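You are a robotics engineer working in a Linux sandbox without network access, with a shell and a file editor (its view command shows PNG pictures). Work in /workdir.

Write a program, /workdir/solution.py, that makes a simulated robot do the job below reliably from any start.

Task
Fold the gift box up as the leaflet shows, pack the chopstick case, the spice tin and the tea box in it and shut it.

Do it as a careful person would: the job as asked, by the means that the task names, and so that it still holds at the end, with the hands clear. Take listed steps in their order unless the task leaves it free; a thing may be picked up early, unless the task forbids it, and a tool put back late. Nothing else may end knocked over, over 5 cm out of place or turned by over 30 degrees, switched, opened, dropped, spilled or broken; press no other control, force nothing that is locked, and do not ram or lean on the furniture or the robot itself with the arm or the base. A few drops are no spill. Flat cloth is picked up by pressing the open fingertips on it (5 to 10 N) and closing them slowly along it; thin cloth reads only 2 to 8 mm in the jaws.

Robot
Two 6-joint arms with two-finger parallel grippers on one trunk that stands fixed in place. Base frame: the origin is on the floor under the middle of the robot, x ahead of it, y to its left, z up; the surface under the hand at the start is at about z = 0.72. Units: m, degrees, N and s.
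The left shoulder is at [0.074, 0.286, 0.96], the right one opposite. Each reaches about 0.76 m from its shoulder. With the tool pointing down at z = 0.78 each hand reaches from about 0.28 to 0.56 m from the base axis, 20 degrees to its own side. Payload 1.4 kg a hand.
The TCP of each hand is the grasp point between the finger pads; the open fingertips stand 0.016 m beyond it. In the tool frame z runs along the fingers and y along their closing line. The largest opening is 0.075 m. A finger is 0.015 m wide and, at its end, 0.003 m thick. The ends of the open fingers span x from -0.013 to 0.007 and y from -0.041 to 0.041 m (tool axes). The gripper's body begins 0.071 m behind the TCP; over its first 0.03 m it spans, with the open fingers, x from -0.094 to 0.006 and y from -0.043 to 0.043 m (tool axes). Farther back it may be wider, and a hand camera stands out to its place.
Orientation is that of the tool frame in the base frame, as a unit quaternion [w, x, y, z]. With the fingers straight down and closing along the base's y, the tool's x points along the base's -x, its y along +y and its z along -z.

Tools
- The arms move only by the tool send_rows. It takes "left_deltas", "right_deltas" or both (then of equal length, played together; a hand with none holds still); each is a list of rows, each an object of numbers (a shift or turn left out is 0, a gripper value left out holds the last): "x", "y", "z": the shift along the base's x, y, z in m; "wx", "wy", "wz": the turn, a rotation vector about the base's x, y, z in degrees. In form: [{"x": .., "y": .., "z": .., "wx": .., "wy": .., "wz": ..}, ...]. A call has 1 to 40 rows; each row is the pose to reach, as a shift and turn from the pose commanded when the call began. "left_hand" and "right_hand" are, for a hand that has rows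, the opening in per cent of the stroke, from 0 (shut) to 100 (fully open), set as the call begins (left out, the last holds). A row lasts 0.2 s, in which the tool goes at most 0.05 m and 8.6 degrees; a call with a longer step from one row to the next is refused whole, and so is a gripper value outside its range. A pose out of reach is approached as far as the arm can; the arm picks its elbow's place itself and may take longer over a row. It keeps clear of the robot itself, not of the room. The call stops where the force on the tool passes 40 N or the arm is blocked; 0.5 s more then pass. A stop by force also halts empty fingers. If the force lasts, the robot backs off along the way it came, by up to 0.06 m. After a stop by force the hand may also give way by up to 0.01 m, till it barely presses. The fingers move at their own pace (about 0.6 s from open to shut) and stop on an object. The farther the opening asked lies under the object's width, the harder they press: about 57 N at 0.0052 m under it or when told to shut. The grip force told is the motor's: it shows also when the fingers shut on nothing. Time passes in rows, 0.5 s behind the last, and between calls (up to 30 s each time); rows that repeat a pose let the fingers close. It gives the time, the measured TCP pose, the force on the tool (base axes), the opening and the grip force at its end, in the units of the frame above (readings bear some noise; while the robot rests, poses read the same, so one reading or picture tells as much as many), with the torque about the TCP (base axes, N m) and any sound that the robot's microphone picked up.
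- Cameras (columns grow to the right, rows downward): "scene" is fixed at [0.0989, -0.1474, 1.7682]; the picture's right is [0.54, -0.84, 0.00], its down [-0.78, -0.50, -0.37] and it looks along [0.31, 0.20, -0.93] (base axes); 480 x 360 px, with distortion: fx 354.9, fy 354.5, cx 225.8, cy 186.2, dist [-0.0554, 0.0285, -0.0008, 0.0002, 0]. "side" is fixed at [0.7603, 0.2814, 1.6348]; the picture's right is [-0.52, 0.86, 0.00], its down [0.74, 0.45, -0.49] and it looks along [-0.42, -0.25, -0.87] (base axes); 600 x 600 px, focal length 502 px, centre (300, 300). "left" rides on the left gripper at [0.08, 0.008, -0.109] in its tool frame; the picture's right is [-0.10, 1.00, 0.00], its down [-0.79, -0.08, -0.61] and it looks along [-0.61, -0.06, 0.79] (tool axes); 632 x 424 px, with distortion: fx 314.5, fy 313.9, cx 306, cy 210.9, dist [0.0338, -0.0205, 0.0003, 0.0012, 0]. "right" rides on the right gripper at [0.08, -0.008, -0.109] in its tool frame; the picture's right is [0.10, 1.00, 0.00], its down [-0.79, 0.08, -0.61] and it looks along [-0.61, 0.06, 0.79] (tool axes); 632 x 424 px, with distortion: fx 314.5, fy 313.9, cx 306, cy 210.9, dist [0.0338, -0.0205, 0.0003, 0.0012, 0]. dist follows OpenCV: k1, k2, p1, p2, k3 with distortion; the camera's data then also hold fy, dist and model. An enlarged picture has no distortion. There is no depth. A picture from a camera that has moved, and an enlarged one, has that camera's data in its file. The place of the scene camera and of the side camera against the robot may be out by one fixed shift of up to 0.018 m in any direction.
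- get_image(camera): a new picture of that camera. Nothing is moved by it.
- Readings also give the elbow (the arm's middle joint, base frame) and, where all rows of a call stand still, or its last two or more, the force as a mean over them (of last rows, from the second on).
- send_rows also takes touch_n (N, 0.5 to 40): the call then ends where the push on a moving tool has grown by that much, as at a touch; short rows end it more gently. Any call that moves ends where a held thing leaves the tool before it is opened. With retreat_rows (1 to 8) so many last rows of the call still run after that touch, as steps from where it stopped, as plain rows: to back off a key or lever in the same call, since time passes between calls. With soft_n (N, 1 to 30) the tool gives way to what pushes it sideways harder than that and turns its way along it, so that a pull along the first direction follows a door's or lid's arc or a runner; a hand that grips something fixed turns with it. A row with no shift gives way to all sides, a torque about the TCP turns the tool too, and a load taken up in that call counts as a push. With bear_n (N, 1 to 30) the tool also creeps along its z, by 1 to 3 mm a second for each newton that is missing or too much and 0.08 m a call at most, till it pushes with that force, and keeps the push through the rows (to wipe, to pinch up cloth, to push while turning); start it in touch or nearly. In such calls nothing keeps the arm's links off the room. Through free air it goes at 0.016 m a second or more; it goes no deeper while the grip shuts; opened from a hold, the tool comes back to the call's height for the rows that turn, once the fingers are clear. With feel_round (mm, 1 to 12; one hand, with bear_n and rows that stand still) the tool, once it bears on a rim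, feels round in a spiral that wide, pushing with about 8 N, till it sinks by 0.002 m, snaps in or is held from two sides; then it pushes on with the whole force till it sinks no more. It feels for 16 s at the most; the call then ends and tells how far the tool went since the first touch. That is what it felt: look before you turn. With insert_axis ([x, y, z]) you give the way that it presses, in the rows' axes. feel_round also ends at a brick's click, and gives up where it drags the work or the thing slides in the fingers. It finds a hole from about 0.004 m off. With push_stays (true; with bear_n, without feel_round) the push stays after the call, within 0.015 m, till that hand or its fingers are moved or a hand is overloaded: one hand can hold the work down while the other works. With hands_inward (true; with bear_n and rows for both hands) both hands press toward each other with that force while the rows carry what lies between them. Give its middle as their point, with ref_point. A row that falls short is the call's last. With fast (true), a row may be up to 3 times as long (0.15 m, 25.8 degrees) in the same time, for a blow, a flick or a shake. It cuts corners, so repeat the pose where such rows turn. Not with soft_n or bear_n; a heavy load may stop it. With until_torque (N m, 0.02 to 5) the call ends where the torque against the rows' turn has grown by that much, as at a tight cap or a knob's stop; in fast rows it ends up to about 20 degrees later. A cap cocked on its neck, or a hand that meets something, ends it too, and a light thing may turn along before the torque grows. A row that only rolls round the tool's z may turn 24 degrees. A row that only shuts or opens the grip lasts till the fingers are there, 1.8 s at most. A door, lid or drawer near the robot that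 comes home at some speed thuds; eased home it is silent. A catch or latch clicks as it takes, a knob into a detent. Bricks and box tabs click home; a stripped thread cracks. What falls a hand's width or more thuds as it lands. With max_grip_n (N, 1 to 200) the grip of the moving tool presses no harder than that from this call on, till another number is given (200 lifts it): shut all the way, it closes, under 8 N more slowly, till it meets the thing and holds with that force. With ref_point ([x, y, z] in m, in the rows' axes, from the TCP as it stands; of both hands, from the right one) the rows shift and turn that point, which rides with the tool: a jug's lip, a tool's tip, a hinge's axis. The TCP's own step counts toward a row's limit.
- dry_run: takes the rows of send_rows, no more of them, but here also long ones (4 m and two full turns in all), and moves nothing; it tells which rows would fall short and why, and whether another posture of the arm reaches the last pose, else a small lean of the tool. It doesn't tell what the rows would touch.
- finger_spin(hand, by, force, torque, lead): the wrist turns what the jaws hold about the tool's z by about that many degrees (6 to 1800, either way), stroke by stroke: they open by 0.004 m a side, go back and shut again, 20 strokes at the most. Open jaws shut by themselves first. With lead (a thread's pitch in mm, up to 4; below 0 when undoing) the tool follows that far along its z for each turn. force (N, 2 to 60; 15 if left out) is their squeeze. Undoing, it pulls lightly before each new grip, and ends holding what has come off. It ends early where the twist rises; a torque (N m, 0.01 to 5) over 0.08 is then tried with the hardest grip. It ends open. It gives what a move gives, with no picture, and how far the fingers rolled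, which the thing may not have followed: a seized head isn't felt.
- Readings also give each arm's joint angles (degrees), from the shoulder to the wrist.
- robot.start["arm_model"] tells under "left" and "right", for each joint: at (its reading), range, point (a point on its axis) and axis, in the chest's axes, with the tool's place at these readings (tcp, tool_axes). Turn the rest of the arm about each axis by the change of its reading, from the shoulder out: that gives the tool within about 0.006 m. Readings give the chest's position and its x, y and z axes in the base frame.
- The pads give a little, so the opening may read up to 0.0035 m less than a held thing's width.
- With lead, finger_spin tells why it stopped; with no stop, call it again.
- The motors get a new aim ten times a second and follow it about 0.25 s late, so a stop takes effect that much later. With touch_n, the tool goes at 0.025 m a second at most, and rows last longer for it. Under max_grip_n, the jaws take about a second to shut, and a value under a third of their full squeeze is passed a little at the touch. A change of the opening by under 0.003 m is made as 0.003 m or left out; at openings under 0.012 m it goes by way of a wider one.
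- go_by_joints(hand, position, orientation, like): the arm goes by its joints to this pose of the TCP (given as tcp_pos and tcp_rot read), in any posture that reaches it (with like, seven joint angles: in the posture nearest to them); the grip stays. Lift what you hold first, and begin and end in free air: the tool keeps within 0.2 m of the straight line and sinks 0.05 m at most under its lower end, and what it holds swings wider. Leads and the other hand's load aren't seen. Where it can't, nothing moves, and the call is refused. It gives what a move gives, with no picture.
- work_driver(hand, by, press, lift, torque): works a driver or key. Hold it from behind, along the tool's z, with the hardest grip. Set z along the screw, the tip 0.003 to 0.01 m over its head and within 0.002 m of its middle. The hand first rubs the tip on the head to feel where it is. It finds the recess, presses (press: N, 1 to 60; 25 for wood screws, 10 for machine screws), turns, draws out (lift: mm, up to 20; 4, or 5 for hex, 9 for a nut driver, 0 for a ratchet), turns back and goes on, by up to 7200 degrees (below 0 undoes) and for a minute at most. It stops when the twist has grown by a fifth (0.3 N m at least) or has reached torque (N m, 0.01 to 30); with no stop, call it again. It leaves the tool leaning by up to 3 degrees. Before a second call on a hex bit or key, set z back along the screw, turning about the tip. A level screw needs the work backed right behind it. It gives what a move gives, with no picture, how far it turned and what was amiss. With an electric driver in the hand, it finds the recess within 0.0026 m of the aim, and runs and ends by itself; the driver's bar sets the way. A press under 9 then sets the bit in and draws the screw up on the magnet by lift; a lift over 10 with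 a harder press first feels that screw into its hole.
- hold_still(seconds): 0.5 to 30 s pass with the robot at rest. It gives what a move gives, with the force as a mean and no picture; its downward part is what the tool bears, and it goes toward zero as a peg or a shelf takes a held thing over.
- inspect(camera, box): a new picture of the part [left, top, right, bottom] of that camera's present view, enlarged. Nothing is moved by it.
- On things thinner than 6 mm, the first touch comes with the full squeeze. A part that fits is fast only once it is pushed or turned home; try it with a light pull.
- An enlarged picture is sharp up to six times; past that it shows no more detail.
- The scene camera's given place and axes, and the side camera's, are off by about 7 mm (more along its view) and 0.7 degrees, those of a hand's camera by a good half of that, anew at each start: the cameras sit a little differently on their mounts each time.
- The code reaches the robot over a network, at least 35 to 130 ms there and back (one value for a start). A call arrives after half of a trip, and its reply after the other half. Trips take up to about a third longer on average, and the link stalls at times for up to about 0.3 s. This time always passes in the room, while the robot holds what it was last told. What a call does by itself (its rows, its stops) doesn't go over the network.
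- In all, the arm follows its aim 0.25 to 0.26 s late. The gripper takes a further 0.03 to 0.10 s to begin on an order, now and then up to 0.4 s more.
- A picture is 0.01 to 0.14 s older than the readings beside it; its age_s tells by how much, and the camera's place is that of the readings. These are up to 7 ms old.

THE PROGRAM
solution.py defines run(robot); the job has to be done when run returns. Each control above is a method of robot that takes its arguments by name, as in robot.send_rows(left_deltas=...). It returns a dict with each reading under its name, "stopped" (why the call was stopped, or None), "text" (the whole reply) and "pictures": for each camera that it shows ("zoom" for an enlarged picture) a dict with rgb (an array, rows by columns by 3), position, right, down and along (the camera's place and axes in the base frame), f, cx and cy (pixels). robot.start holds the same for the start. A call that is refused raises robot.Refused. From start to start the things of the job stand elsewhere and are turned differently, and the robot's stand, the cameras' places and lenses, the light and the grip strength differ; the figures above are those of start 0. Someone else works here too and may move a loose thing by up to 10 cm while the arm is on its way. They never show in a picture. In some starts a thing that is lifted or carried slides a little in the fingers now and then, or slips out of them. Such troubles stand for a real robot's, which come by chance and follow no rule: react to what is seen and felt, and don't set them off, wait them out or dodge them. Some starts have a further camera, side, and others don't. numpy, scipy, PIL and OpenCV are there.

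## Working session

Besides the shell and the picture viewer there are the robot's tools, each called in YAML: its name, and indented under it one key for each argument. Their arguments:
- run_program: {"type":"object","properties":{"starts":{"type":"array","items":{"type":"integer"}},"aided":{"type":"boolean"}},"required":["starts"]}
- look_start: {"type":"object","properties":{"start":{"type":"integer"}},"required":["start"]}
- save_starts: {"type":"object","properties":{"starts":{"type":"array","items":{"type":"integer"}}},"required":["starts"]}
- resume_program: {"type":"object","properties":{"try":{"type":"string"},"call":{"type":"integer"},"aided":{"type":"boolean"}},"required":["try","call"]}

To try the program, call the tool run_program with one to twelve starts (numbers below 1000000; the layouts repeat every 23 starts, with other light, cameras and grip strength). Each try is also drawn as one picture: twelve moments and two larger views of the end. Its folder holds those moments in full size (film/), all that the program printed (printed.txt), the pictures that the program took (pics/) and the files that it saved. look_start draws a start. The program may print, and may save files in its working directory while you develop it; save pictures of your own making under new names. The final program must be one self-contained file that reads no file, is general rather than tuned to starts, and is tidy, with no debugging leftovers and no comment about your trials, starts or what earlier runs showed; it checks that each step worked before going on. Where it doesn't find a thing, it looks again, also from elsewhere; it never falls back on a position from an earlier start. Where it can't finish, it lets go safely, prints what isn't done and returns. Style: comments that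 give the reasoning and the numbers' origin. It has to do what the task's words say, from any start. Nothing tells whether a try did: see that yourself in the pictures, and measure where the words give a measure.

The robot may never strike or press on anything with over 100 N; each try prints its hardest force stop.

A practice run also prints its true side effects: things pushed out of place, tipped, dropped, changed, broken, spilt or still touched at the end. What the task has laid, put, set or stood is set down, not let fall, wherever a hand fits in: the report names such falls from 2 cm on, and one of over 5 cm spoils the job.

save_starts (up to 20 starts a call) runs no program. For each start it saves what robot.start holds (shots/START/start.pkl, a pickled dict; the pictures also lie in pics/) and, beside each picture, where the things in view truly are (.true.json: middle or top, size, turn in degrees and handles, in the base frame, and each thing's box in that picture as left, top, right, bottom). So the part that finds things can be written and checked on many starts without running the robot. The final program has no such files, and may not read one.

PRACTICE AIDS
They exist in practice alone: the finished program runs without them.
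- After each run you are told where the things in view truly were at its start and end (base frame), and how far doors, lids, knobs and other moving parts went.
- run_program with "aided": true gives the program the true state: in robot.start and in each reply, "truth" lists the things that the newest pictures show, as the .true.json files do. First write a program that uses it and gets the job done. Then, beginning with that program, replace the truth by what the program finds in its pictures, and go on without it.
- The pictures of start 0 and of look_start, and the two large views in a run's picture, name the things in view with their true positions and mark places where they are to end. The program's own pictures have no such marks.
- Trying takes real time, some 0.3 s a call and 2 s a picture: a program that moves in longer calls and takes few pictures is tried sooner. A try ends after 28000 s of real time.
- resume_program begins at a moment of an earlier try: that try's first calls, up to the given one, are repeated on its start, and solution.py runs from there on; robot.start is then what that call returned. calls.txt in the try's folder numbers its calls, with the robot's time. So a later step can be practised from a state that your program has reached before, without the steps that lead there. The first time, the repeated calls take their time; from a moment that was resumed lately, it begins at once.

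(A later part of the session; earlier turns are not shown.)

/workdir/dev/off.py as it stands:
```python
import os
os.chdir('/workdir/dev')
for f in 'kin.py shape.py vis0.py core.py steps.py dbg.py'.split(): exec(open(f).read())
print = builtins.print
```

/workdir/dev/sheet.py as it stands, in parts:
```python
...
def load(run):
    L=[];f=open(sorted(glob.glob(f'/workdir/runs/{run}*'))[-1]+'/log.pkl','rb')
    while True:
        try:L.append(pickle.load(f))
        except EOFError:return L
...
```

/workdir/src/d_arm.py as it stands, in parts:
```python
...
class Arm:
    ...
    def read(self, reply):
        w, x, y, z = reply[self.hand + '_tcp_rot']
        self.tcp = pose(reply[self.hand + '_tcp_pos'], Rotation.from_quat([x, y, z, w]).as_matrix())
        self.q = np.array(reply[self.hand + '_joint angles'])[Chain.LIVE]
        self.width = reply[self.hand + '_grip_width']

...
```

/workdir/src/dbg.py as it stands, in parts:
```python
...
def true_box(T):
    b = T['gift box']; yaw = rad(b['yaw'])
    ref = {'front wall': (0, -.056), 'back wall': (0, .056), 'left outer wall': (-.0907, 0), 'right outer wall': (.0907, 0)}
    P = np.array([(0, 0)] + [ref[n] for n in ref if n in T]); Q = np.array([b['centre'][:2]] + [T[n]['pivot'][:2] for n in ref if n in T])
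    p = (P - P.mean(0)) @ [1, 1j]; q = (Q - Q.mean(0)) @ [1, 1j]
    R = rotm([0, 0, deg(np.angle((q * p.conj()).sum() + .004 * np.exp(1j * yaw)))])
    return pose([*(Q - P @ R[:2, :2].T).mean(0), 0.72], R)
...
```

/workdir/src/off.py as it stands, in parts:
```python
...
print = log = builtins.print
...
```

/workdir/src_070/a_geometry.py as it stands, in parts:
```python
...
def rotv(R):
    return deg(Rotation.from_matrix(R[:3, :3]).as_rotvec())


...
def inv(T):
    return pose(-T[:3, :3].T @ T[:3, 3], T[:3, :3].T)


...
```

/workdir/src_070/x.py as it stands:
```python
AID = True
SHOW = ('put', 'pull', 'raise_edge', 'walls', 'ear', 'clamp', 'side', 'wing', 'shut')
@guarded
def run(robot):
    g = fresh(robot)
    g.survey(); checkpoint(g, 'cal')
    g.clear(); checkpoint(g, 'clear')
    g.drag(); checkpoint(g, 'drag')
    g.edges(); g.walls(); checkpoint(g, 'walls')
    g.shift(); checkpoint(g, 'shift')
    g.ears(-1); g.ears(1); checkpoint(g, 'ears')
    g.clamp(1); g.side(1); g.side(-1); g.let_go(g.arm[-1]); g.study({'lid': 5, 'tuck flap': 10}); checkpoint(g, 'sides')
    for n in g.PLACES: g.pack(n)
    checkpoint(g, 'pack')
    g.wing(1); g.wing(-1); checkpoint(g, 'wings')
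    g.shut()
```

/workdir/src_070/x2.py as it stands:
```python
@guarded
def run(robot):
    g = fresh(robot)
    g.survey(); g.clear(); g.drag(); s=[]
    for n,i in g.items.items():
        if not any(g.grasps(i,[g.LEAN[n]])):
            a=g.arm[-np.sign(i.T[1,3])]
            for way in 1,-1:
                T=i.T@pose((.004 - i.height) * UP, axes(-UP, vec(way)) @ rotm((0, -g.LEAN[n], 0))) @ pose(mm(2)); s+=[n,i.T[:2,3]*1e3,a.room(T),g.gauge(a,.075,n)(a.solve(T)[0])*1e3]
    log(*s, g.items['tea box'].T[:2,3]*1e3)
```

```bash
cd /workdir && cat src/f_goods.py src/dbg.py src/mk src/b src/f src/l src/ed.py src/x.py src/t7.py src/off.py
```

```text
class Packer(Rig):
    """Finds and carries the three items."""
    PLACES = {'spice tin': ((-31, 2, 20), 90), 'tea box': ((31, 2, 20), 90), 'chopstick case': ((0, 10, 37), 0)}
    LEAN = {'spice tin': 30, 'tea box': 30, 'chopstick case': 0}

    def spot(self, item, views, half):
        guess, score = search(views, item, (half, half), range(-90, 90, 6), .002)
        seen = fit(views, guess, (12, 8, 4, 3), screen=self.box)
        log('#%d spot' % self.calls, item.name, score, seen.points, seen.share, item_error(self, seen))
        if score + seen.share > .45 and seen.share > .25 and seen.points > 12:
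            self.items[item.name] = seen
            return seen

    def find(self, name, hands=()):
        item = self.items[name]
        if item.T is not None and self.spot(item, [self.zoom(item, .05)] + [self.look(a.hand) for a in hands], .05):
            return self.items[name]
        self.park()
        for a, y in (None, 0), *((a, -a.s * y) for y in (.35, 0) for a in self.both):
            view = self.watch(a, vec(.45, y, TABLE + .08)) if a else self.look('scene')
            self.park()
            guess = search([view], item.posed(pose((.5, 0, TABLE + item.height))), (.35, .62), range(0, 180, 10))[0]
            if self.spot(guess, [view if a else self.zoom(guess, .05)], .04):
                return self.items[name]
        raise Failed(f'the {name} is not to be seen')

    def can_hold(self, a, item, T):
        return (min(a.room(T), a.room(raised(T, .05))) > 4
                and self.gauge(a, item.width + .028, item.name)(a.solve(T)[0])[[0, 2]].min() > -.002)

    def grasps(self, item, leans):
        for lean in leans:
            options = [(a, pose((.004 - item.height) * UP, axes(-UP, vec(way)) @ rotm((0, -lean, 0))) @ pose(mm(2)))
                       for a in self.both for way in (1, -1)]
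            options.sort(key=lambda o: 300 * norm(o[0].outward(item.T[:3, 3])) - o[0].room(item.T @ o[1]))
            yield from ((a, grasp) for a, grasp in options if self.can_hold(a, item, item.T @ grasp))

    def take(self, a, item, grasp):
        self.reach(a, raised(item.T @ grasp, .045), item.width + .028)
        seen = self.find(item.name, [a])
        if np.greater(gap(item.T, seen.T), (.015, 10)).any():
            raise Failed(f'the {item.name} has been moved')
        T = seen.T @ grasp
        self.reach(a, raised(T, .025))
        self.move({a: T}, .05)
        self.grip(a, 12)
        log('width', a.width * 1e3)
        if abs(a.width - item.width) > .006:
            raise Failed(f'the {item.name} was not caught')
        a.load, a.source = item.posed(inv(grasp)), T
        self.items[item.name] = Item(item.name)
        self.move({a: raised(T, .025)}, .08)
        say(self, 'taken')

    def put(self, a, T, height):
        self.reach(a, raised(T, height))
        if a.width < a.load.width - .006:
            raise Failed(f'the {a.load.name} has slipped out')
        say(self, 'over')
        self.move({a: raised(T, .008)}, .07, rest=0)
        self.move({a: raised(T, -.001)}, .02, rest=2)
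        item, a.load = a.load.posed(T @ a.load.T), None
        self.set_jaws(a, item.width + .008, rest=3)
        say(self, 'put')
        self.move({a: raised(T, height + .01)}, .07)
        self.items[item.name] = item

    def pull(self, item, goal):
        p = item.T[:3, 3]
        a = min(self.both, key=lambda a: norm(a.outward(p)))
        out, way = unit(a.outward(p)), unit(goal - p)
        options = [pose(p, axes(lean * out - UP, -out)) for lean in (.1, .4, .6, .8, 1)]
        T = next((T for T in options if a.room(raised(T, .03)) > 4), options[-1])
        self.reach(a, raised(T, .025), 0)
        if norm(self.find(item.name, [a]).T[:3, 3] - p) < .008:
            shift, force = pose(way * min(norm(goal - p), .15)), 3 * way - 5 * UP
            self.move({a: [T, (T, -5 * UP)]}, .03)
            self.move({a: [(T, force), (shift @ T, force), shift @ T, raised(shift @ T, .04)]}, .06)
            self.items[item.name] = item.posed(shift @ item.T)
            say(self, 'pulled')
        self.park(a)

    def in_way(self, item, spare=0):
        points = item.cloud()
        near = (abs(points[:, 1] - self.site[1]) < .335) & (points[:, 0] < self.site[0] + .13)
        if any(self.box.angle.values()):
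            return near.any()
        track = np.linspace(apply(self.box.T, mm(0, 45)), self.site, 8)
        return near.any() or norm(points[:, None] - track, axis=2).min() < .255 + spare

    def set_aside(self, item):
        others = cKDTree(np.vstack([t.cloud() for t in (self.box, *self.items.values())
                                    if t.T is not None and t.name != item.name]))
        (near, right, left), spots = self.bounds, []
        for x, y, yaw in itertools.product(np.arange(.36, .55, .03), (-.45, -.37, .37, .45), (0, 180)):
            spot = item.posed(pose(self.home + (x, y, TABLE + item.height), rotm(yaw * UP)))
            points = spot.cloud()
            margin = min(points[:, 0].min() - near, points[:, 1].min() - right, left - points[:, 1].max())
            if margin > .015 and not self.in_way(spot, .01) and others.query(points)[0].min() > .025:
                spots.append(spot)
        spots.sort(key=lambda spot: np.dot(gap(spot.T, item.T), (1, .001)))
        if not spots:
            raise Failed(f'there is no room for the {item.name}')
        for a, grasp in self.grasps(item, (15, 30, 0, -20)):
            for spot in spots:
                if self.can_hold(a, item, spot.T @ grasp) and any(self.grasps(spot, [self.LEAN[item.name]])):
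                    self.take(a, item, grasp)
                    self.put(a, spot.T @ grasp, .025)
                    return self.park(a)
        self.pull(item, spots[0].T[:3, 3])

    def clear(self):
        for _ in range(8):
            blocking = [item for item in map(self.find, GOODS) if self.in_way(item)]
            if not blocking:
                return
            self.set_aside(max(blocking, key=lambda item: abs(item.T[1, 3])))
        raise Failed('the items are still in the way')

    def pack(self, name):
        for _ in range(4):
            item = self.find(name)
            a, grasp = next(self.grasps(item, [self.LEAN[name]]), (None, None))
            if a:
                break
            self.set_aside(item)
        else:
            raise Failed(f'the {name} cannot be grasped')
        self.take(a, item, grasp)
        self.locate()
        middle, yaw = self.PLACES[name]
        way = np.sign(grasp[0, 0])
        place = pose(mm(*middle), rotm(-way * yaw * UP))
        if not yaw:
            place = turn(mm(0, -4, 20), vec(1), 15) @ place @ turn(vec(0), UP, 180 * (way != a.s))
        self.put(a, self.box.T @ place @ grasp, .098 - place[2, 3])
        self.park(a)
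        self.locate()
        self.items[name] = item.posed(self.box.T @ pose(mm(*middle), rotm(yaw * UP)))
        log('packed', apply(inv(self.box.T), self.find(name).T[:3, 3]) * 1e3)
import builtins, os, sys, pickle, time
np.set_printoptions(precision=1, suppress=True, linewidth=200)
def log(*a):
    s = ' '.join('%.2f' % x if isinstance(x, (float, np.floating)) else str(x) for x in a)
    with open('out.txt', 'a') as f: builtins.print(' '.join(s.split()).replace('[ ', '['), file=f)
print = log
Rig.calls = 0; Rig.align = None; Rig.true = {}; Rig.clock = 0
def truth(r):
    return {t['name'].replace('gift box ', ''): t for t in r.get('truth') or []}
def short(n):
    return ''.join(w[0] for w in n.split()) if ' ' in n else n
def true_box(T):
    b = T['gift box']; yaw = rad(b['yaw'])
    ref = {'front wall': (0, -.056), 'back wall': (0, .056), 'left outer wall': (-.0907, 0), 'right outer wall': (.0907, 0)}
    P = np.array([(0, 0)] + [ref[n] for n in ref if n in T]); Q = np.array([b['centre'][:2]] + [T[n]['pivot'][:2] for n in ref if n in T])
    p = (P - P.mean(0)) @ [1, 1j]; q = (Q - Q.mean(0)) @ [1, 1j]
    R = rotm([0, 0, deg(np.angle((q * p.conj()).sum() + .004 * np.exp(1j * yaw)))])
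    return pose([*(Q - P @ R[:2, :2].T).mean(0), 0.72], R)
def angles(T):
    s = ' '.join('%s=%.0f' % (short(n), t['now']) for n, t in sorted(T.items()) if abs(t.get('now', 0)) > 1.5 and not (abs(t['now'] - 90) < 2.5 and n.split()[-1] in ('ear', 'top', 'wall')))
    b = T.get('gift box')
    return s + (' | box %d %d %d' % (b['centre'][0] * 1e3, b['centre'][1] * 1e3, b['yaw']) + (' tilt %d' % b['tilt'] if b['tilt'] else '') if b else '')
def wrap(cls, name):
    def deco(f):
        inner = getattr(cls, name); setattr(cls, name, lambda g, *a, **k: f(g, inner, *a, **k))
    return deco
@wrap(Rig, 'call')
def _(g, inner, control, **k):
    Rig.last = g; r = inner(g, control, **k); g.calls += 1; g.clock = r.get('time_s', g.clock)
    if r.get('pictures'): g.true = truth(r)
    else:
        for a in g.both: a.felt = r.get(a.hand + '_ft_force', (0, 0, 0))
        extra = [l[:150] for l in r['text'].split('\n') if not l.startswith(('time_s', 'left_', 'right_', 'chest', 'left joints allow', 'right joints allow', 'stops so far'))]
        if extra: log('!%d' % g.calls, *extra)
    return r
@wrap(Rig, 'view')
def _(g, inner, camera, r):
    v = inner(g, camera, r); f = sys._getframe(3)
    if camera == 'scene': g.seen = g.true
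    e = dict(tag=f.f_code.co_name, cam=camera, n=g.calls, pic=next(iter(r['pictures'].values())), T=v.T, wood=g.wood[camera], spheres=[a.spheres(a.q, a.width) for a in g.both], tips=[a.tip for a in g.both],
             truth=g.true, align=g.align, box=(g.box.T, dict(g.box.angle)), items={n: i.T for n, i in g.items.items()})
    with open('log.pkl', 'ab') as f: pickle.dump(e, f)
    return v
def miss(g, T, truly, period=360):
    E = inv(g.align @ truly) @ T; return np.r_[E[:2, 3] * 1e3, (rotv(E)[2] + period / 2) % period - period / 2]
@wrap(Rig, 'locate')
def _(g, inner, hinges={}, hands=(), **k):
    g.box.__dict__.setdefault('points', 0); g.box.__dict__.setdefault('share', 0)
    try: return inner(g, hinges, hands, **k)
    finally:
        b = g.box; T = g.seen
        if g.align is None and 'gift box' in T: g.align = b.T @ inv(true_box(T))
        log('#%d locate' % g.calls, b.points, b.share, 'err', miss(g, b.T, true_box(T)) if 'gift box' in T else np.r_[b.T[:2, 3] * 1e3, rotv(b.T)[2]].round(), *['%s %.0f' % (short(n), b.angle[n]) + ('/%.0f' % T[n]['now'] if n in T else '') for n in PANELS if n in hinges or n in T and abs(T[n]['now'] - b.angle[n]) > 5])
def say(g, tag, size=.42, cam='scene', at=(0, .03, .04)):
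    s = ''; B = g.box.T
    for a in g.both:
        if gap(a.wanted, a.park)[0] > .02: s += ' %s %s e%s' % (a.hand[0].upper(), (apply(inv(B), a.tip[:3, 3]) * 1e3).round().astype(int), (B[:3, :3].T @ (a.tip - a.wanted)[:3, 3] * 1e3).round().astype(int)) + (' w%.0f' % (a.width * 1e3)) * int(a.width > .001)
    if size and (SHOW is True or sys._getframe(1).f_code.co_name in SHOW):
        v = g.scene if cam == 'scene' or g.side_view is None else g.side_view; p = apply(B, at); u = v.project(p); h = v.f[0] * size / norm(p - v.T[:3, 3]) / 2 * v.size / v.size[1]
        r = g.call('inspect', camera='scene' if v is g.scene else 'side', box=np.r_[np.maximum(u - h, 0), np.minimum(u + h, v.size)].astype(int).tolist()); s += ' | ' + angles(g.true)
        with open('log.pkl', 'ab') as f: pickle.dump(dict(tag=tag, n=g.calls, pic=r['pictures']['zoom']), f)
    log('#%d' % g.calls, tag, s)
SHOW = ()
def pack(o):
    if isinstance(o, Solid): return ('Solid', o.name, o.T, o.angle)
    if isinstance(o, (Arm, Chain, View)): return ('obj', type(o).__name__, pack(o.__dict__))
    return {k: pack(v) for k, v in o.items() if k not in ('robot', 'both')} if isinstance(o, dict) else o
def unpack(o):
    if isinstance(o, tuple) and o and isinstance(o[0], str):
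        if o[0] == 'Solid':
            s = (Item(o[1]) if o[1] in GOODS else Solid(o[1], PANELS, 1.6, 0.)).posed(*o[2:]); s.points = 0; s.share = 0.; return s
        if o[0] == 'obj':
            c = globals()[o[1]]; x = c.__new__(c); x.__dict__.update(unpack(o[2])); return x
    return {k: unpack(v) for k, v in o.items()} if isinstance(o, dict) else o
def checkpoint(g, name):
    pickle.dump(pack(g.__dict__), open('cp_%s.pkl' % name, 'wb')); log('CHECKPOINT', name, g.calls, 't=%.0f' % g.clock, time.strftime('%H:%M:%S'))
def restore(robot, path):
    g = Job.__new__(Job); g.__dict__.update(unpack(pickle.load(open('/workdir/runs/' + path, 'rb')))); g.robot = robot; g.both = tuple(g.arm.values()); return g
def fresh(robot):
    g = Job(robot); p = robot.start['pictures'].get('side'); g.side_view = p and View(p); return g
def guarded(f):
    def run(robot):
        try: f(robot)
        except Exception:
            import traceback; log([(f.name, f.lineno) for f in traceback.extract_tb(sys.exc_info()[2])][1:], repr(sys.exc_info()[1]))
        with contextlib.suppress(Exception): Rig.last.withdraw()
    return run

def item_error(g, it):
    t = g.seen.get(it.name)
    return miss(g, it.T, pose(t['centre'], rotm(t['yaw'] * UP)), 180).round() if t and g.align is not None else (it.T[:2, 3] * 1e3).round()
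def closeup(g, a, tag, half=40):
    v = View(g.robot.start['pictures'][a.hand]) if False else None
    p = apply(inv(a.eye), (0, 0, 0)); u = np.array([310, 211]) + 314 * p[:2] / p[2]
    r = g.call('inspect', camera=a.hand, box=np.r_[u - (1.5 * half, half), u + (1.5 * half, half)].astype(int).tolist())
    with open('log.pkl', 'ab') as f: pickle.dump(dict(tag=tag, n=g.calls, pic=r['pictures']['zoom']), f)
    say(g, tag + ' ' + angles(g.true) + ' f%s' % (g.box.T[:3, :3].T @ a.felt).round(), 0)
#!/usr/bin/env python3
# mk [RUN_startN/cp_name] [last step] : writes x.py and builds.  env SHOW=a,b AID=1
import sys,os
A=lambda f,*x:'; '.join('g.attempt(g.%s%s)'%(f,', %r'%v if v else '') for v in x or [0])
S=[('cal',A('survey')),('edges',A('edges')),('walls',A('walls')),('ears',A('ears',-1,1)),('side',A('side',1)),('sides',A('side',-1)),('pack',A('pack','spice tin','tea box','chopstick case')),('wings',A('wing',1,-1)),('shut',A('shut'))]
a=sys.argv[1:]; N=[n for n,_ in S]; cp=a.pop(0).split('/') if a and '/' in a[0] else None
L=['AID = %s'%os.environ.get('AID',0),'SHOW = %r'%os.environ.get('SHOW','').split(','),'@guarded','def run(robot):',"    g = restore(robot, '%s/cp_%s.pkl')"%tuple(cp) if cp else '    g = fresh(robot)']
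L+=["    %s; checkpoint(g, '%s')"%(c,n) for n,c in S[N.index(cp[1])+1 if cp else 0:N.index(a[0])+1 if a else None]]
open('/workdir/src/x.py','w').write('\n'.join(L)+'\n'); os.system('/workdir/src/b')
#!/bin/bash
cd /workdir/src; cat [a-g]_*.py dbg.py ${1:-x.py} > ../solution.py; python3 -m py_compile ../solution.py; rm -f ../dev/t.png
#!/usr/bin/env python3
# dry run of the built solution.py on a kinematic stand-in with blank pictures: catches typos and unreachable poses
import os,sys; os.makedirs(D:='/tmp/f'+(sys.argv[1:] or ['4'])[0],exist_ok=True); os.chdir(D)
if os.path.exists('out.txt'): os.remove('out.txt')
exec(open('/workdir/solution.py').read())
class Fake:
    class Refused(Exception): pass
    start = pickle.load(open('/workdir/shots/%s/start.pkl' % (sys.argv[1:] or [4])[0], 'rb'))
    def send_rows(s, **k): return dict(stopped=None, text='left_ heard: click, click')
    def get_image(s, camera, box=None): return dict(text='', pictures={'zoom': s.start['pictures'][camera]})
    inspect = get_image
@wrap(Rig, 'play')
def _(g, inner, rows, o):
    inner(g, rows, o)
    for a in rows:
        a.q = a.goal.copy()
        if a.hand + '_hand' in o: a.width = o[a.hand + '_hand'] * .00075
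def fit(views, thing, *a, _fit=fit, **k):
    T = [v.T for v in views]; n = len(_fit(views, thing, *a, **k).information)
    for v, t in zip(views, T): v.T = t
    t = thing.posed(); t.points = 200; t.share = .9; t.information = np.eye(n) * 1e8; return t
def search(views, thing, half, *a, _s=search, **k):
    r = _s(views, thing, half, *a, **k); return r if half[0] > .2 else (thing, .8)
if os.path.exists('/workdir/src/fake.py'): exec(open('/workdir/src/fake.py').read())
t0 = time.time(); run(Fake())
builtins.print(*open('out.txt').read().splitlines()[-1:], 'cpu %.0f' % (time.time() - t0), D)
#!/bin/bash
# l [grep -v pattern] : log of the newest run
cd /workdir/runs; n=$(ls | tail -1 | cut -c1-3); for d in ${n}_start${S:-*}; do echo == $d; sed -n "/${FROM:-.}/,/${TO:-zzzz}/p" $d/out.txt | grep -Ev " spot |^sight|^width${1:+|$1}" | cut -c1-170; done
def sub(f,a,b):
    import glob; f=glob.glob('/workdir/src/'+f+('_*.py' if len(f)==1 else '.py'))[0]
    s=open(f).read(); assert s.count(a)==1,(f,a,s.count(a)); open(f,'w').write(s.replace(a,b))
def redef(f,name,new):
    import glob,re; f=glob.glob('/workdir/src/'+f+('_*.py' if len(f)==1 else '.py'))[0]; s=open(f).read()
    m=re.search(r'^( {0,4})def %s\(.*\n((\1 .*)?\n)*'%name,s,re.M); old=m[0]; tail=len(old)-len(old.rstrip('\n'))
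    open(f,'w').write(s.replace(old,new.strip('\n')+'\n'*tail if new else ''))
AID = 0
SHOW = ['walls', 'clamp', 'side', 'shut']
@guarded
def run(robot):
    g = fresh(robot)
    g.attempt(g.survey); checkpoint(g, 'cal')
    g.attempt(g.edges); checkpoint(g, 'edges')
    g.attempt(g.walls); checkpoint(g, 'walls')
    g.attempt(g.ears, -1); g.attempt(g.ears, 1); checkpoint(g, 'ears')
    g.attempt(g.side, 1); checkpoint(g, 'side')
    g.attempt(g.side, -1); checkpoint(g, 'sides')
    g.attempt(g.pack, 'spice tin'); g.attempt(g.pack, 'tea box'); g.attempt(g.pack, 'chopstick case'); checkpoint(g, 'pack')
    g.attempt(g.wing, 1); g.attempt(g.wing, -1); checkpoint(g, 'wings')
    g.attempt(g.shut); checkpoint(g, 'shut')
exec(open('/workdir/src/off.py').read())
g=restore(None,'080_start7/cp_wings.pkl')
for s,wing in (1,0),(1,93):
  h=g.arm[-s]
  for zx,zy,x,r in ((.87,-.5,52,262),(.77,-.64,45,262),(.95,-.3,55,265)):
    out=[]
    for tf in 20,40,60,80,100,115:
        g.box=g.box.posed(angles={'tuck flap':tf,'left lid wing':wing})
        T=g.box.frames()['tuck flap']@pose(mm(-x*s,r,.8),axes((zx*s,zy,0),vec(0,1)))
        out.append((tf,round(h.room(T)),round(g.gauge(h,0)(h.solve(T)[0])[2]*1e3),*[near(g,h,T,w,('lid','left lid wing'))[0] for w in (0,.03)]))
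    print(wing,zy,*out)
import glob
for f in sorted(glob.glob('/workdir/src/[a-g]_*.py'))+['/workdir/src/dbg.py']: exec(open(f).read())
print = log = builtins.print
sys.path.insert(0,'/workdir/dev'); from sheet import load
from PIL import Image
def review(e):
    v=View(e['pic']); v.T=e['T'].copy(); v.balance(e['wood'])
    for s in e['spheres']: v.hide(*s)
    return v
def grid(ims,cols,W=None):
    if W: ims=[cv2.resize(i,(W,W*i.shape[0]//i.shape[1]),interpolation=cv2.INTER_AREA) for i in ims]
    H=max(i.shape[0] for i in ims); W=max(i.shape[1] for i in ims); ims=[np.pad(i,((0,H-i.shape[0]),(0,W-i.shape[1]),(0,0))) for i in ims]; ims+=[0*ims[0]]*(-len(ims)%cols)
    Image.fromarray(np.vstack([np.hstack(ims[i:i+cols]) for i in range(0,len(ims),cols)])).save('/workdir/dev/t.png')
def draw(v,thing,screen=None,tag=''):
    im=(255*(v.rgb/255)**.7*(.6+.4*v.clear[...,None])).astype('u1'); k,p,uv,n,o=v.edges(thing,screen); d,ok=v.find_edges(thing,uv,n,o,3)
    for u,g_,oo in zip(uv,ok&(abs(d)<2),o): cv2.circle(im,tuple(np.round(u).astype(int).tolist()),1,((0,255,0) if oo else (255,255,0)) if g_ else (255,0,0) if oo else (255,0,255),-1)
    cv2.putText(im,tag,(3,16),0,.55,(255,255,255),2); return im
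def near(g,a,T,w=0,panels=('lid','tuck flap','left lid wing','right lid wing'),first=0):
    q,e=a.solve(T); P,r=a.spheres(q,w); P,r=P[first:],r[first:]; k,p=g.box.skin; names=list(PANELS); ok=np.isin(k,[names.index(n) for n in panels])&np.array([Solid.within(g.box.hulls[i]-(0,0,.002),x[None])[0] for i,x in zip(k,p)])
    d,j=cKDTree(g.box.place(k[ok],p[ok])).query(P); i=(d-r).argmin(); return round((d-r)[i]*1e3) if e<3e-3 else -99,i+first
```

```bash
cd /workdir/runs && for d in 070_start4 080_start5 080_start7; do echo == $d; sed -n '/CHECKPOINT wings/,$p' $d/out.txt | cut -c1-170; done; cat /workdir/dev/sheet.py
```

```text
== 070_start4
CHECKPOINT wings 463 t=778 09:12:05
#465 locate 72 0.67 err [-0.3 1.8 0.1]
#467 shut R [-1 44 215] e[1 1 0] w56 | llw=93 lid=-3 rlw=92 tf=67 | box 415 -6 -91
#469 shut R [-1 26 144] e[1 -3 -3] w56 | llw=93 lid=10 rlw=92 tf=118 | box 415 -6 -91
#471 shut R [0 18 140] e[1 2 -2] w46 | llw=93 lid=9 rlw=92 tf=122 | box 415 -6 -91
#473 shut R [0 -19 108] e[1 -1 3] w36 | llw=93 lid=44 rlw=92 tf=129 | box 411 -6 -91
#475 shut R [-4 -22 96] e[-2 8 8] w37 | llw=93 lid=62 rlw=92 tf=121 | box 419 -3 -92
#477 shut R [0 -39 63] e[2 0 -3] w48 | llw=93 lid=91 rlw=92 tf=88 | box 413 -8 -95
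#481 TRUE | box 413 -8 -95
#487 locate 150 0.60 err [0. -4.4 0. ] lid 90/nan
== 080_start5
CHECKPOINT wings 432 t=837 11:06:34
#435 locate 124 0.91 err [-0.6 0.5 -0.1]
#437 shut R [0 42 213] e[2 -2 -3] w56 | llw=94 lid=-2 rlw=93 tf=64 | box 397 -1 -91
#439 shut R [-4 13 145] e[-2 -7 1] w56 | llw=94 lid=40 rlw=93 tf=31 | box 397 -1 -91
#441 shut R [-1 12 135] e[1 4 -2] w46 | llw=94 lid=42 rlw=93 tf=31 | box 397 -1 -91
#443 shut R [0 -26 97] e[2 -3 -3] w37 | llw=94 lid=73 rlw=93 tf=31 | box 389 -3 -93
#445 shut R [1 -33 81] e[3 2 -3] w37 | llw=94 lid=79 rlw=93 tf=31 | box 389 -3 -93
#447 shut R [3 -47 64] e[5 -4 3] w48 | llw=94 lid=88 rlw=93 tf=26 | box 389 -3 -93
#451 locate 122 0.80 err [-0.5 -0.5 0.5] lid 90
CHECKPOINT shut 451 t=882 11:07:32
== 080_start7
CHECKPOINT wings 436 t=827 11:06:08
#439 locate 77 0.76 err [-0.2 -0.3 -0.1]
#441 shut R [-1 44 215] e[1 -1 -1] w56 | llw=94 lwt=88 lid=-2 rlw=95 tf=62 | box 405 3 -90
#443 shut R [-3 19 144] e[-2 0 1] w56 | liw=93 llw=94 lwt=88 lid=40 rlw=95 tf=30 | box 405 3 -90
#445 shut R [2 13 134] e[3 6 -3] w46 | llw=94 lwt=88 lid=44 rlw=95 tf=30 | box 405 3 -90
#447 shut R [2 -26 97] e[4 -2 -2] w37 | llw=94 lwt=88 lid=73 rlw=95 tf=30 | box 393 1 -92
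#449 shut R [0 -35 81] e[1 1 -2] w37 | llw=94 lwt=88 lid=80 rlw=95 tf=30 | box 389 1 -90
#451 shut R [6 -45 65] e[7 -1 5] w48 | llw=94 lwt=88 lid=88 rlw=95 tf=21 | box 387 1 -90
#455 locate 109 0.76 err [-0. -0.5 0.3] lid 90
CHECKPOINT shut 455 t=872 11:07:06
import sys,pickle,glob,numpy as np,cv2
from PIL import Image
# sheet.py run [cols width] [filter: call numbers a-b, or tags]
def load(run):
    L=[];f=open(sorted(glob.glob(f'/workdir/runs/{run}*'))[-1]+'/log.pkl','rb')
    while True:
        try:L.append(pickle.load(f))
        except EOFError:return L
if __name__=='__main__':
    L=load(sys.argv[1]);cols=int(sys.argv[2]);W=int(sys.argv[3]);F=sys.argv[4:]
    def ok(l):
        for f in F:
            if f.replace('-','').isdigit():
                a=f.split('-')
                if int(a[0])<=l['n']<=int(a[-1]):return True
            elif l['tag'].startswith(f):return True
        return not F
    ims=[];L=[l for l in L if ok(l)];H=int(W*max(l['pic']['rgb'].shape[0]/l['pic']['rgb'].shape[1] for l in L))
    for l in L:
        im=l['pic']['rgb'];im=cv2.resize(im,(W,int(W*im.shape[0]/im.shape[1])),interpolation=cv2.INTER_AREA);im=(255*(im/255)**.7).astype('u1')
        o=np.zeros((H,W,3),'u1');o[:len(im)]=im[:H];cv2.putText(o,'%d %s'%(l['n'],l['tag']),(3,16),0,.55,(255,255,0),2);ims.append(o)
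    ims+=[0*ims[0]]*(-len(ims)%cols)
    Image.fromarray(np.vstack([np.hstack(ims[i:i+cols]) for i in range(0,len(ims),cols)])).save('/workdir/dev/t.png')
```

```bash
cd /workdir && FROM="CHECKPOINT cal" TO="CHECKPOINT edges" src/l "taken|over|put|^drag" | grep -A200 -E "^==|lifted" | awk '/^==/{p=0;print} /lifted/{p=1} p' | cut -c1-130 | head -150; cat src/x2.py
```

```text
== 080_start0
#111 lifted -1 L [1 268 42] e[-3 1 -5] R [-2 152 -2] e[-2 4 -4]
#117 locate 227 0.96 err [0.3 0.1 0.5]
#121 lifted 25 L [29 24 -1] e[1 0 -3] R [24 -55 37] e[-8 44 -15]
#126 locate 227 0.94 err [0.4 0. 0.4]
#130 lifted 23 L [29 27 -1] e[1 3 -3] R [23 -47 37] e[-9 52 -15]
#135 locate 215 0.94 err [0. 0.1 0.4]
edges: the box has been moved
#144 locate 380 0.95 err [0.2 -0.3 0. ]
#148 locate 381 0.95 err [0.2 -0.3 0. ]
#151 locate 310 0.98 err [-0.2 -0.2 0.2]
#154 locate 294 0.96 err [-0.2 0. 0.2]
#157 locate 303 0.97 err [-0.1 -0.1 0.2]
#160 locate 295 0.96 err [-0.1 0.1 0.3]
#163 locate 302 0.97 err [-0. 0. 0.3]
#166 locate 298 0.96 err [-0.4 0.2 0.5]
#169 locate 230 0.93 err [0. 0.2 0.5]
#173 lifted 20 L [27 21 -1] e[-1 -3 -3] R [25 -52 42] e[-6 46 -10]
#178 locate 232 0.94 err [0.1 -0. 0.4]
#182 lifted 24 L [28 20 -1] e[0 -4 -3] R [24 -49 37] e[-8 50 -15]
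#187 locate 229 0.93 err [-0. 0.4 0.3]
#191 lifted 21 L [29 20 0] e[1 -4 -2] R [26 -60 42] e[-5 39 -10]
#196 locate 225 0.93 err [0. 0.2 0.5]
#200 lifted 29 L [28 20 0] e[0 -4 -2] R [20 -48 30] e[-12 51 -22]
#205 locate 229 0.94 err [0.2 0.1 0.4]
#209 lifted 17 L [31 22 0] e[3 -2 -2] R [23 -48 44] e[-9 51 -8]
#214 locate 226 0.95 err [0.1 0. 0.2]
#218 lifted 29 L [27 21 -1] e[-1 -3 -3] R [21 -49 31] e[-10 50 -21]
edges: the edge slips off the finger
#229 locate 380 0.96 err [-0.2 -0.2 0.1]
#233 locate 385 0.97 err [-0.3 -0.3 0.1]
#236 locate 283 0.96 err [-0.2 -0.3 0.2]
#239 locate 302 0.96 err [-0.3 -0.2 0.5]
#242 locate 314 0.97 err [0. -0. 0.3]
#245 locate 302 0.95 err [-0.2 0. 0.3]
#248 locate 231 0.93 err [0. 0.1 0.4]
#252 lifted 26 L [33 21 -1] e[5 -3 -3] R [22 -56 36] e[-10 43 -16]
#257 locate 225 0.92 err [0. 0.3 0.4]
#261 lifted 23 L [29 20 -1] e[1 -4 -3] R [26 -48 39] e[-6 51 -13]
#266 locate 223 0.94 err [0.2 0.2 0.3]
#270 lifted 26 L [27 16 -2] e[-1 -8 -4] R [26 -60 37] e[-6 39 -15]
#275 locate 230 0.93 err [0.2 -0.1 0.2]
#279 lifted 30 L [31 24 -1] e[4 0 -3] R [21 -49 31] e[-10 50 -21]
#284 locate 217 0.95 err [0.3 -0.1 0.3]
#288 lifted 22 L [30 24 -2] e[2 0 -4] R [25 -54 40] e[-6 44 -12]
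#293 locate 217 0.94 err [0.3 0.1 0.2]
#297 lifted 30 L [28 23 -1] e[0 -1 -3] R [19 -49 30] e[-13 50 -22]
edges: the edge slips off the finger
#308 locate 387 0.97 err [-0.1 0.4 -0.1]
#312 locate 386 0.97 err [-0.1 0.5 -0.1]
#315 locate 290 0.97 err [-0.1 0.3 0.1]
#318 locate 291 0.95 err [-0. 0.4 0.2]
#321 locate 228 0.92 err [0.3 0.3 0.3]
#325 lifted 9 L [30 24 -1] e[2 0 -3] R [30 -91 42] e[-1 8 -10]
#330 locate 191 0.84 err [0.2 0.1 0.5] fw 0/17
edges: the box has been moved
[('run', 1480), ('attempt', 1005), ('edges', 1101), ('raise_edge', 1079), ('recheck', 826)] Failed('the box has been moved')
== 080_start1
#86 lifted -1 L [3 267 43] e[-1 0 -4] R [-5 153 -3] e[-5 5 -5]
#92 locate 160 0.84 err [1.1 0.1 -0.1]
#96 lifted 23 L [27 20 -1] e[-1 -4 -3] R [23 -53 37] e[-9 45 -15]
#101 locate 172 0.89 err [1.1 0.3 -0.2]
#105 lifted 22 L [28 20 -1] e[0 -4 -3] R [23 -47 37] e[-9 51 -14]
#110 locate 172 0.89 err [1.1 -0.1 -0. ]
#114 lifted 21 L [26 18 -1] e[-2 -6 -3] R [24 -61 41] e[-8 38 -11]
#119 locate 172 0.88 err [0.9 0.2 -0.1] fw 0/10
#123 lifted 12 L [31 24 -1] e[3 0 -3] R [28 -83 41] e[-4 15 -11]
#128 locate 173 0.86 err [1.1 0.1 -0.1] fw 0/26
edges: the box has been moved
#137 locate 306 0.77 err [0.9 0.2 0.1]
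#141 locate 310 0.78 err [0.9 0.2 0.1]
#144 locate 275 0.88 err [1.2 -0.1 -0.2] fw 0/24
edges: the box has been moved
#153 locate 311 0.78 err [1.1 0.3 -0.1]
#157 locate 314 0.79 err [1.1 0.2 -0.1]
#160 locate 256 0.86 err [1.1 -0.2 -0.1] fw 0/23
edges: the box has been moved
#169 locate 318 0.80 err [1.1 -0.1 -0.2]
#173 locate 316 0.79 err [1.2 -0.3 -0.2]
#176 locate 279 0.84 err [1.5 -0.1 0.4] fw 0/22
edges: the box has been moved
[('run', 1480), ('attempt', 1005), ('edges', 1096), ('drag', 1058), ('recheck', 826)] Failed('the box has been moved')
== 080_start2
#86 lifted -2 L [4 155 -2] e[4 7 -4] R [0 265 44] e[4 -2 -3]
#92 locate 184 0.94 err [-0.6 -0.2 -0.5]
#96 lifted 23 L [-27 -53 38] e[5 46 -14] R [-28 22 -2] e[-1 -2 -4]
#101 locate 191 0.94 err [-0.3 0. -0.4]
#105 lifted 30 L [-22 -46 30] e[10 52 -22] R [-27 22 -2] e[1 -2 -4]
#110 locate 191 0.94 err [-0.4 -0. -0.4]
#114 lifted 8 L [-33 -90 44] e[-1 8 -8] R [-29 22 -2] e[-1 -2 -4]
#119 locate 197 0.93 err [-0.4 -0. -0.4] fw 0/21
edges: the box has been moved
#128 locate 322 0.78 err [-0.5 0.3 -0.3]
#132 locate 325 0.79 err [-0.5 0.3 -0.3]
#135 locate 274 0.94 err [-0.2 0. -0.3] fw 0/16
edges: the box has been moved
#144 locate 351 0.82 err [-0.3 -0.5 -0.8]
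#148 locate 346 0.81 err [-0.2 -0.4 -0.8]
#151 locate 272 0.95 err [-0.1 -0.5 -0.7] fw 0/15
#154 locate 239 0.91 err [-0.5 0.3 -0.3] fw 0/10
#157 locate 178 0.89 err [-0.4 0.2 -0.4] fw 0/10
#161 lifted 12 L [-30 -80 46] e[2 19 -6] R [-27 22 -2] e[1 -2 -4]
#166 locate 181 0.90 err [-0.6 -0. -0.4] fw 0/31
#170 lifted 26 L [-27 -53 36] e[5 46 -16] R [-26 17 -2] e[2 -7 -4]
#175 locate 183 0.90 err [-0.7 0. -0.5] fw 0/52
#179 lifted 16 L [-31 -65 40] e[1 34 -12] R [-26 17 -2] e[1 -7 -4]
#184 locate 180 0.89 err [-0.4 -0.1 -0.3] fw 0/54
#188 lifted 8 L [-26 -57 36] e[6 42 -16] R [-28 17 -2] e[0 -7 -4]
#193 locate 185 0.91 err [-0.9 -0.2 -0.4] fw 0/57
#197 lifted 24 L [-27 -61 38] e[5 38 -14] R [-28 16 -2] e[0 -8 -4]
#202 locate 186 0.92 err [-0.9 0.1 -0.7] fw 0/58
#206 lifted 13 L [-25 -59 35] e[7 40 -17] R [-28 18 -2] e[0 -6 -4]
edges: the edge slips off the finger
#217 locate 303 0.76 err [-0.4 -0.5 -0.7]
#221 locate 301 0.75 err [-0.4 -0.5 -0.7]
#224 locate 176 0.92 err [-0.7 -0.1 -0.6] fw 0/59
#228 lifted 14 L [-28 -61 38] e[4 38 -14] R [-26 15 -2] e[1 -9 -4]
#233 locate 188 0.91 err [-0.8 -0.1 -0.5] fw 0/59
#237 lifted 30 L [-26 -58 32] e[6 41 -20] R [-28 19 -2] e[0 -5 -4]
#242 locate 189 0.93 err [-0.8 -0.3 -0.4] fw 0/60
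#246 lifted 22 L [-28 -66 39] e[4 32 -13] R [-26 16 -2] e[2 -8 -4]
#251 locate 184 0.89 err [-0.9 -0.2 -0.4] fw 0/60
#255 lifted 12 L [-25 -59 33] e[7 39 -19] R [-27 18 -2] e[1 -6 -4]
#260 locate 188 0.93 err [-0.9 0.3 -0.5] fw 0/60
#264 lifted 27 L [-27 -60 36] e[5 38 -16] R [-27 17 -2] e[1 -8 -4]
#269 locate 189 0.93 err [-0.9 0.1 -0.6] fw 0/60
#273 lifted 31 L [-25 -58 31] e[7 41 -21] R [-25 15 -3] e[3 -9 -5]
edges: the edge slips off the finger
[('run', 1480), ('attempt', 1005), ('edges', 1101), ('raise_edge', 1093)] Failed('the edge slips off the finger')
== 080_start5
#104 lifted -2 L [5 151 -3] e[5 4 -5] R [-1 264 44] e[3 -3 -2]
#110 locate 273 0.88 err [0.7 -0.4 0.3]
#114 lifted 25 L [-26 -55 36] e[6 44 -16] R [-29 23 -2] e[-1 -1 -4]
#119 locate 277 0.90 err [0.5 -0.2 0.2]
#123 lifted 21 L [-27 -45 40] e[5 54 -12] R [-26 24 -2] e[2 0 -4]
#128 locate 274 0.91 err [0.6 -0.6 0.4]
#132 lifted 8 L [-29 -91 43] e[2 7 -9] R [-28 25 -2] e[0 1 -4]
#137 locate 227 0.74 err [0.6 -0.1 0.1] fw 0/20
#141 lifted 24 L [-27 -51 36] e[5 48 -16] R [-25 17 -2] e[3 -7 -4]
#146 locate 217 0.74 err [0.5 -0.2 0.3] fw 0/56
#150 lifted 3 L [-30 -59 37] e[2 39 -15] R [-26 17 -2] e[2 -7 -4]
CHECKPOINT edges 152 t=276 10:53:35
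== 080_start7
#111 lifted -3 L [4 154 -2] e[4 6 -4] R [-2 266 44] e[2 -1 -3]
#117 locate 277 0.93 err [0.2 0.2 0. ]
#121 lifted 27 L [-23 -56 35] e[9 43 -17] R [-26 20 -1] e[2 -4 -3]
#126 locate 271 0.92 err [0.5 0.2 -0.1]
#130 lifted 28 L [-21 -51 32] e[11 47 -20] R [-27 22 -2] e[1 -2 -4]
#135 locate 267 0.93 err [0. -0.1 -0.1]
#139 lifted 16 L [-24 -55 46] e[8 44 -6] R [-25 23 -2] e[3 -1 -3]
def raise_edge(self, lifter, x, hinge, length, hold, variant):
        holder, out, camera = self.arm[-lifter.s], vec(0, np.sign(hinge)), vec(-np.sign(self.box.T[1, 1]))
        def finger(r, z, lean=10):
            return self.at(vec(x, hinge, z) + (r + 3) * out, lean * out - 6 * camera, camera - .1 * out, (4,))
        def held(shift, z):
            return self.at(vec(x, hold, z) + shift * out, 40 * out, camera)
        def force(outward, up):
            return self.push(*outward * out + up * UP)
        for N, roll in variant:
            self.reach(holder, held(0, 15), 0)
            self.reach(lifter, finger(length + 5, 20), 0)
            self.locate(); B = self.box.T
            foot = finger(length + 5, 0)
            self.move({holder: [held(0, 2), (held(0, 2), force(0, -7))], lifter: [foot, (foot, force(0, -8))]}, .03)
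            self.move({holder: (held(8, 2), force(7, -9))}, .015)
            self.move({holder: (held(5, 2), force(N - 1, -18)), lifter: (foot, force(-N, -8))})
            for d in 0, 4, 8, 11, 14, 17, 21, 26, 33:
                c, n = cos_sin(d)
                self.move({lifter: (finger(length * c + 4, length * n + 1, 10 - min(roll, 3 * d)), force(-N * c, 2 - N * n))}, .03)
                closeup(self, lifter, 'v%d,%d %d' % (N, roll, d), 20)
                if gap(lifter.tip, lifter.wanted)[0] > .018: break
            self.move({holder: (held(5, 2), force(0, -10)), lifter: [lifter.wanted, finger(length + 15, 40)]}, .06)
            self.rise(holder, .02)
            if d == 33: return
@guarded
def run(robot):
    g = restore(robot, '076_start5/cp_drag.pkl')
    s = np.sign(g.box.T[1, 1])
    V = (8, 0), (8, 25), (12, 0)
    raise_edge(g, g.arm[-s], 0, 227.6, 55.2, 143, V)
    raise_edge(g, g.arm[s], 28 * s, -56, 61.6, 29, V)
```

```bash
cd /workdir && cat > src/t8.py <<'E'
exec(open('/workdir/src/off.py').read())
for run,lo,hi in ('080_start0',104,135),('080_start0',318,331),('080_start1',80,130),('080_start2',80,120),('080_start5',98,140),('080_start7',104,160),('080_start9',100,175):
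    last=None; out=[]
    for e in load(run):
        if lo<=e['n']<=hi and 'gift box' in e.get('truth',{}):
            B=true_box(e['truth'])
            if last is not None:
                E=inv(last)@B; out.append('%d:%.0f,%.0f,%.0f'%(e['n'],*(E[:2,3]*1e3),rotv(E)[2]))
            last=B
    print(run,*out, (B[:2,3]*1e3).round())
E
python3 src/t8.py; for s in 7 9; do grep lifted runs/080_start$s/out.txt; done; cut -c1-150 runs/079_start5/out.txt | tail -42
```

```text
080_start0 107:0,0,0 117:1,2,0 126:0,5,-0 135:1,15,-1 [404. -17.]
080_start0 321:-0,0,-0 330:1,13,-1 [404. -14.]
080_start1 92:0,3,-0 101:1,2,-0 110:1,5,-1 119:1,-7,0 128:1,11,-1 [405. -30.]
080_start2 92:0,4,0 101:-1,5,0 110:-1,3,0 119:-1,9,1 [398.  12.]
080_start5 110:0,6,0 119:-1,4,1 128:-1,4,0 137:-0,7,1 [388.   5.]
080_start7 107:-0,-0,-0 117:-0,4,-0 126:-1,2,0 135:0,7,0 144:-1,7,1 153:0,3,0 [399.   5.]
080_start9 103:-14,77,-20 112:-0,-0,0 113:0,0,0 114:0,0,0 115:0,0,0 116:0,0,0 117:0,0,0 120:0,0,0 123:19,-18,-14 132:-0,-0,0 133:0,0,0 134:0,0,0 135:0,0,0 136:0,0,0 137:0,0,0 140:0,0,-0 143:8,-6,-7 146:0,0,0 149:4,-2,-3 152:0,0,0 155:3,-2,-2 158:0,0,0 161:6,-5,-3 164:-0,0,0 174:-0,2,0 [400.  24.]
#111 lifted -3 L [4 154 -2] e[4 6 -4] R [-2 266 44] e[2 -1 -3]
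#121 lifted 27 L [-23 -56 35] e[9 43 -17] R [-26 20 -1] e[2 -4 -3]
#130 lifted 28 L [-21 -51 32] e[11 47 -20] R [-27 22 -2] e[1 -2 -4]
#139 lifted 16 L [-24 -55 46] e[8 44 -6] R [-25 23 -2] e[3 -1 -3]
#148 lifted 29 L [-21 -51 32] e[10 48 -19] R [-28 19 -2] e[0 -5 -4]
#157 lifted -0 L [-31 -101 46] e[1 -2 -6] R [-26 16 -2] e[2 -8 -4]
#168 lifted -2 L [3 154 -3] e[3 6 -5] R [-2 264 44] e[2 -3 -3]
#178 lifted 27 L [-26 -56 35] e[6 42 -17] R [-27 23 -2] e[1 -1 -4]
#187 lifted 29 L [-20 -47 32] e[12 52 -20] R [-28 25 -2] e[0 1 -4]
#196 lifted -1 L [-31 -101 47] e[1 -2 -5] R [-25 15 -2] e[3 -9 -4]
#118 locate 251 0.87 err [0.8 -0.1 0.2]
#123 v8,0 0 tf=2 | box 386 19 -178 f[-3. 9. -3.] L [5 155 -1] e[5 7 -3] R [-1 289 1] e[3 -1 0]
#125 v8,0 4 tf=6 | box 386 19 -178 f[-3. 9. -2.] L [5 155 -1] e[5 7 -3] R [-1 289 4] e[3 -1 -1]
#127 v8,0 8 tf=10 | box 386 19 -178 f[-3. 9. -3.] L [5 155 -1] e[5 7 -3] R [-1 288 8] e[3 -2 -1]
#129 v8,0 11 tf=12 | box 386 19 -178 f[-3. 7. -2.] L [5 155 -1] e[5 7 -3] R [0 288 10] e[4 -2 -2]
#131 v8,0 14 | box 386 19 -178 f[-2. -1. -3.] L [5 155 -1] e[5 7 -3] R [3 256 12] e[7 -33 -3]
#136 locate 244 0.86 err [0.6 -0.2 0.2]
#141 v8,25 0 tf=4 | box 387 13 -177 f[-3. 9. -3.] L [3 153 -2] e[3 5 -4] R [-1 288 3] e[3 -2 1]
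#143 v8,25 4 tf=8 | box 387 13 -177 f[-4. 6. -3.] L [3 153 -2] e[3 5 -4] R [-1 286 6] e[3 -4 1]
#145 v8,25 8 | box 387 13 -177 f[5. 0. 2.] L [3 153 -2] e[3 6 -4] R [0 263 16] e[4 -27 7]
#150 locate 249 0.86 err [0.6 0.2 0.3]
#155 v12,0 0 tf=4 | box 388 8 -177 f[-4. 12. -3.] L [2 155 -1] e[2 7 -3] R [-1 286 3] e[3 -4 1]
#157 v12,0 4 tf=7 | box 388 8 -177 f[-4. 12. -3.] L [2 155 -1] e[2 7 -3] R [-1 285 6] e[3 -5 0]
#159 v12,0 8 tf=9 | box 388 8 -177 f[-3. 12. -3.] L [2 155 -1] e[2 7 -3] R [-1 285 8] e[3 -5 -1]
#161 v12,0 11 tf=12 | box 388 8 -177 f[-4. 11. -2.] L [2 155 -1] e[2 7 -3] R [-1 284 11] e[3 -5 -1]
#163 v12,0 14 tf=14 | box 388 8 -177 f[-3. 11. -2.] L [2 155 -1] e[2 7 -3] R [-1 284 12] e[3 -4 -3]
#165 v12,0 17 tf=15 | box 388 8 -177 f[-3. 11. -2.] L [2 155 -1] e[2 7 -3] R [0 284 13] e[4 -4 -4]
#167 v12,0 21 tf=22 | box 388 8 -177 f[0. 11. -2.] L [2 155 -1] e[2 7 -3] R [-1 282 19] e[3 -5 -2]
#169 v12,0 26 tf=26 | box 388 8 -177 f[-1. 10. -1.] L [2 155 -1] e[2 7 -3] R [-1 280 24] e[3 -5 -2]
#171 v12,0 33 tf=34 | box 388 8 -177 f[-0. 10. 0.] L [2 155 -1] e[2 7 -3] R [0 277 30] e[4 -5 -2]
#177 locate 266 0.89 err [0.6 -0.2 0.2]
#182 v8,0 0 | box 390 9 -177 f[2. -3. 1.] L [-33 -102 5] e[-1 23 3] R [-27 19 -1] e[1 -5 -3]
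#187 locate 269 0.89 err [0.6 0.2 0.1]
#192 v8,25 0 | box 389 10 -177 f[4. -11. 1.] L [-32 -121 3] e[0 4 2] R [-27 19 -2] e[1 -5 -4]
#194 v8,25 4 fw=9 | box 389 8 -177 f[-4. -1. -2.] L [-30 -117 11] e[2 8 6] R [-27 21 -2] e[1 -3 -4]
#196 v8,25 8 | box 389 8 -177 f[-5. 2. -2.] L [-37 -89 27] e[-6 35 17] R [-27 21 -2] e[1 -3 -4]
#201 locate 274 0.89 err [0.5 -0.1 0.1]
#206 v12,0 0 fw=5 | box 389 11 -177 f[4. -15. 2.] L [-34 -121 7] e[-2 4 5] R [-26 17 -1] e[2 -7 -3]
#208 v12,0 4 fw=10 | box 389 11 -177 f[-2. -9. -4.] L [-33 -121 12] e[-2 4 6] R [-26 17 -1] e[2 -7 -3]
#210 v12,0 8 fw=12 | box 389 11 -177 f[-3. -10. -2.] L [-33 -121 14] e[-1 3 4] R [-26 17 -1] e[2 -7 -3]
#212 v12,0 11 fw=12 | box 389 11 -177 f[-2. -10. -2.] L [-33 -121 14] e[-1 3 1] R [-26 17 -1] e[2 -7 -3]
#214 v12,0 14 fw=15 | box 389 11 -177 f[-2. -11. -3.] L [-33 -120 17] e[-2 3 1] R [-26 17 -1] e[2 -7 -3]
#216 v12,0 17 fw=17 | box 389 11 -177 f[-1. -10. -3.] L [-33 -119 19] e[-1 3 -1] R [-26 17 -1] e[2 -7 -3]
#218 v12,0 21 fw=20 | box 389 11 -177 f[-2. -10. -2.] L [-33 -118 22] e[-1 3 -2] R [-26 17 -1] e[2 -7 -3]
#220 v12,0 26 fw=27 | box 389 11 -177 f[0. -11. -1.] L [-33 -116 28] e[-1 3 0] R [-26 17 -1] e[2 -7 -3]
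#222 v12,0 33 fw=30 | box 389 11 -177 f[-1. -10. 0.] L [-33 -113 32] e[-1 2 -3] R [-26 17 -1] e[2 -7 -3]
```

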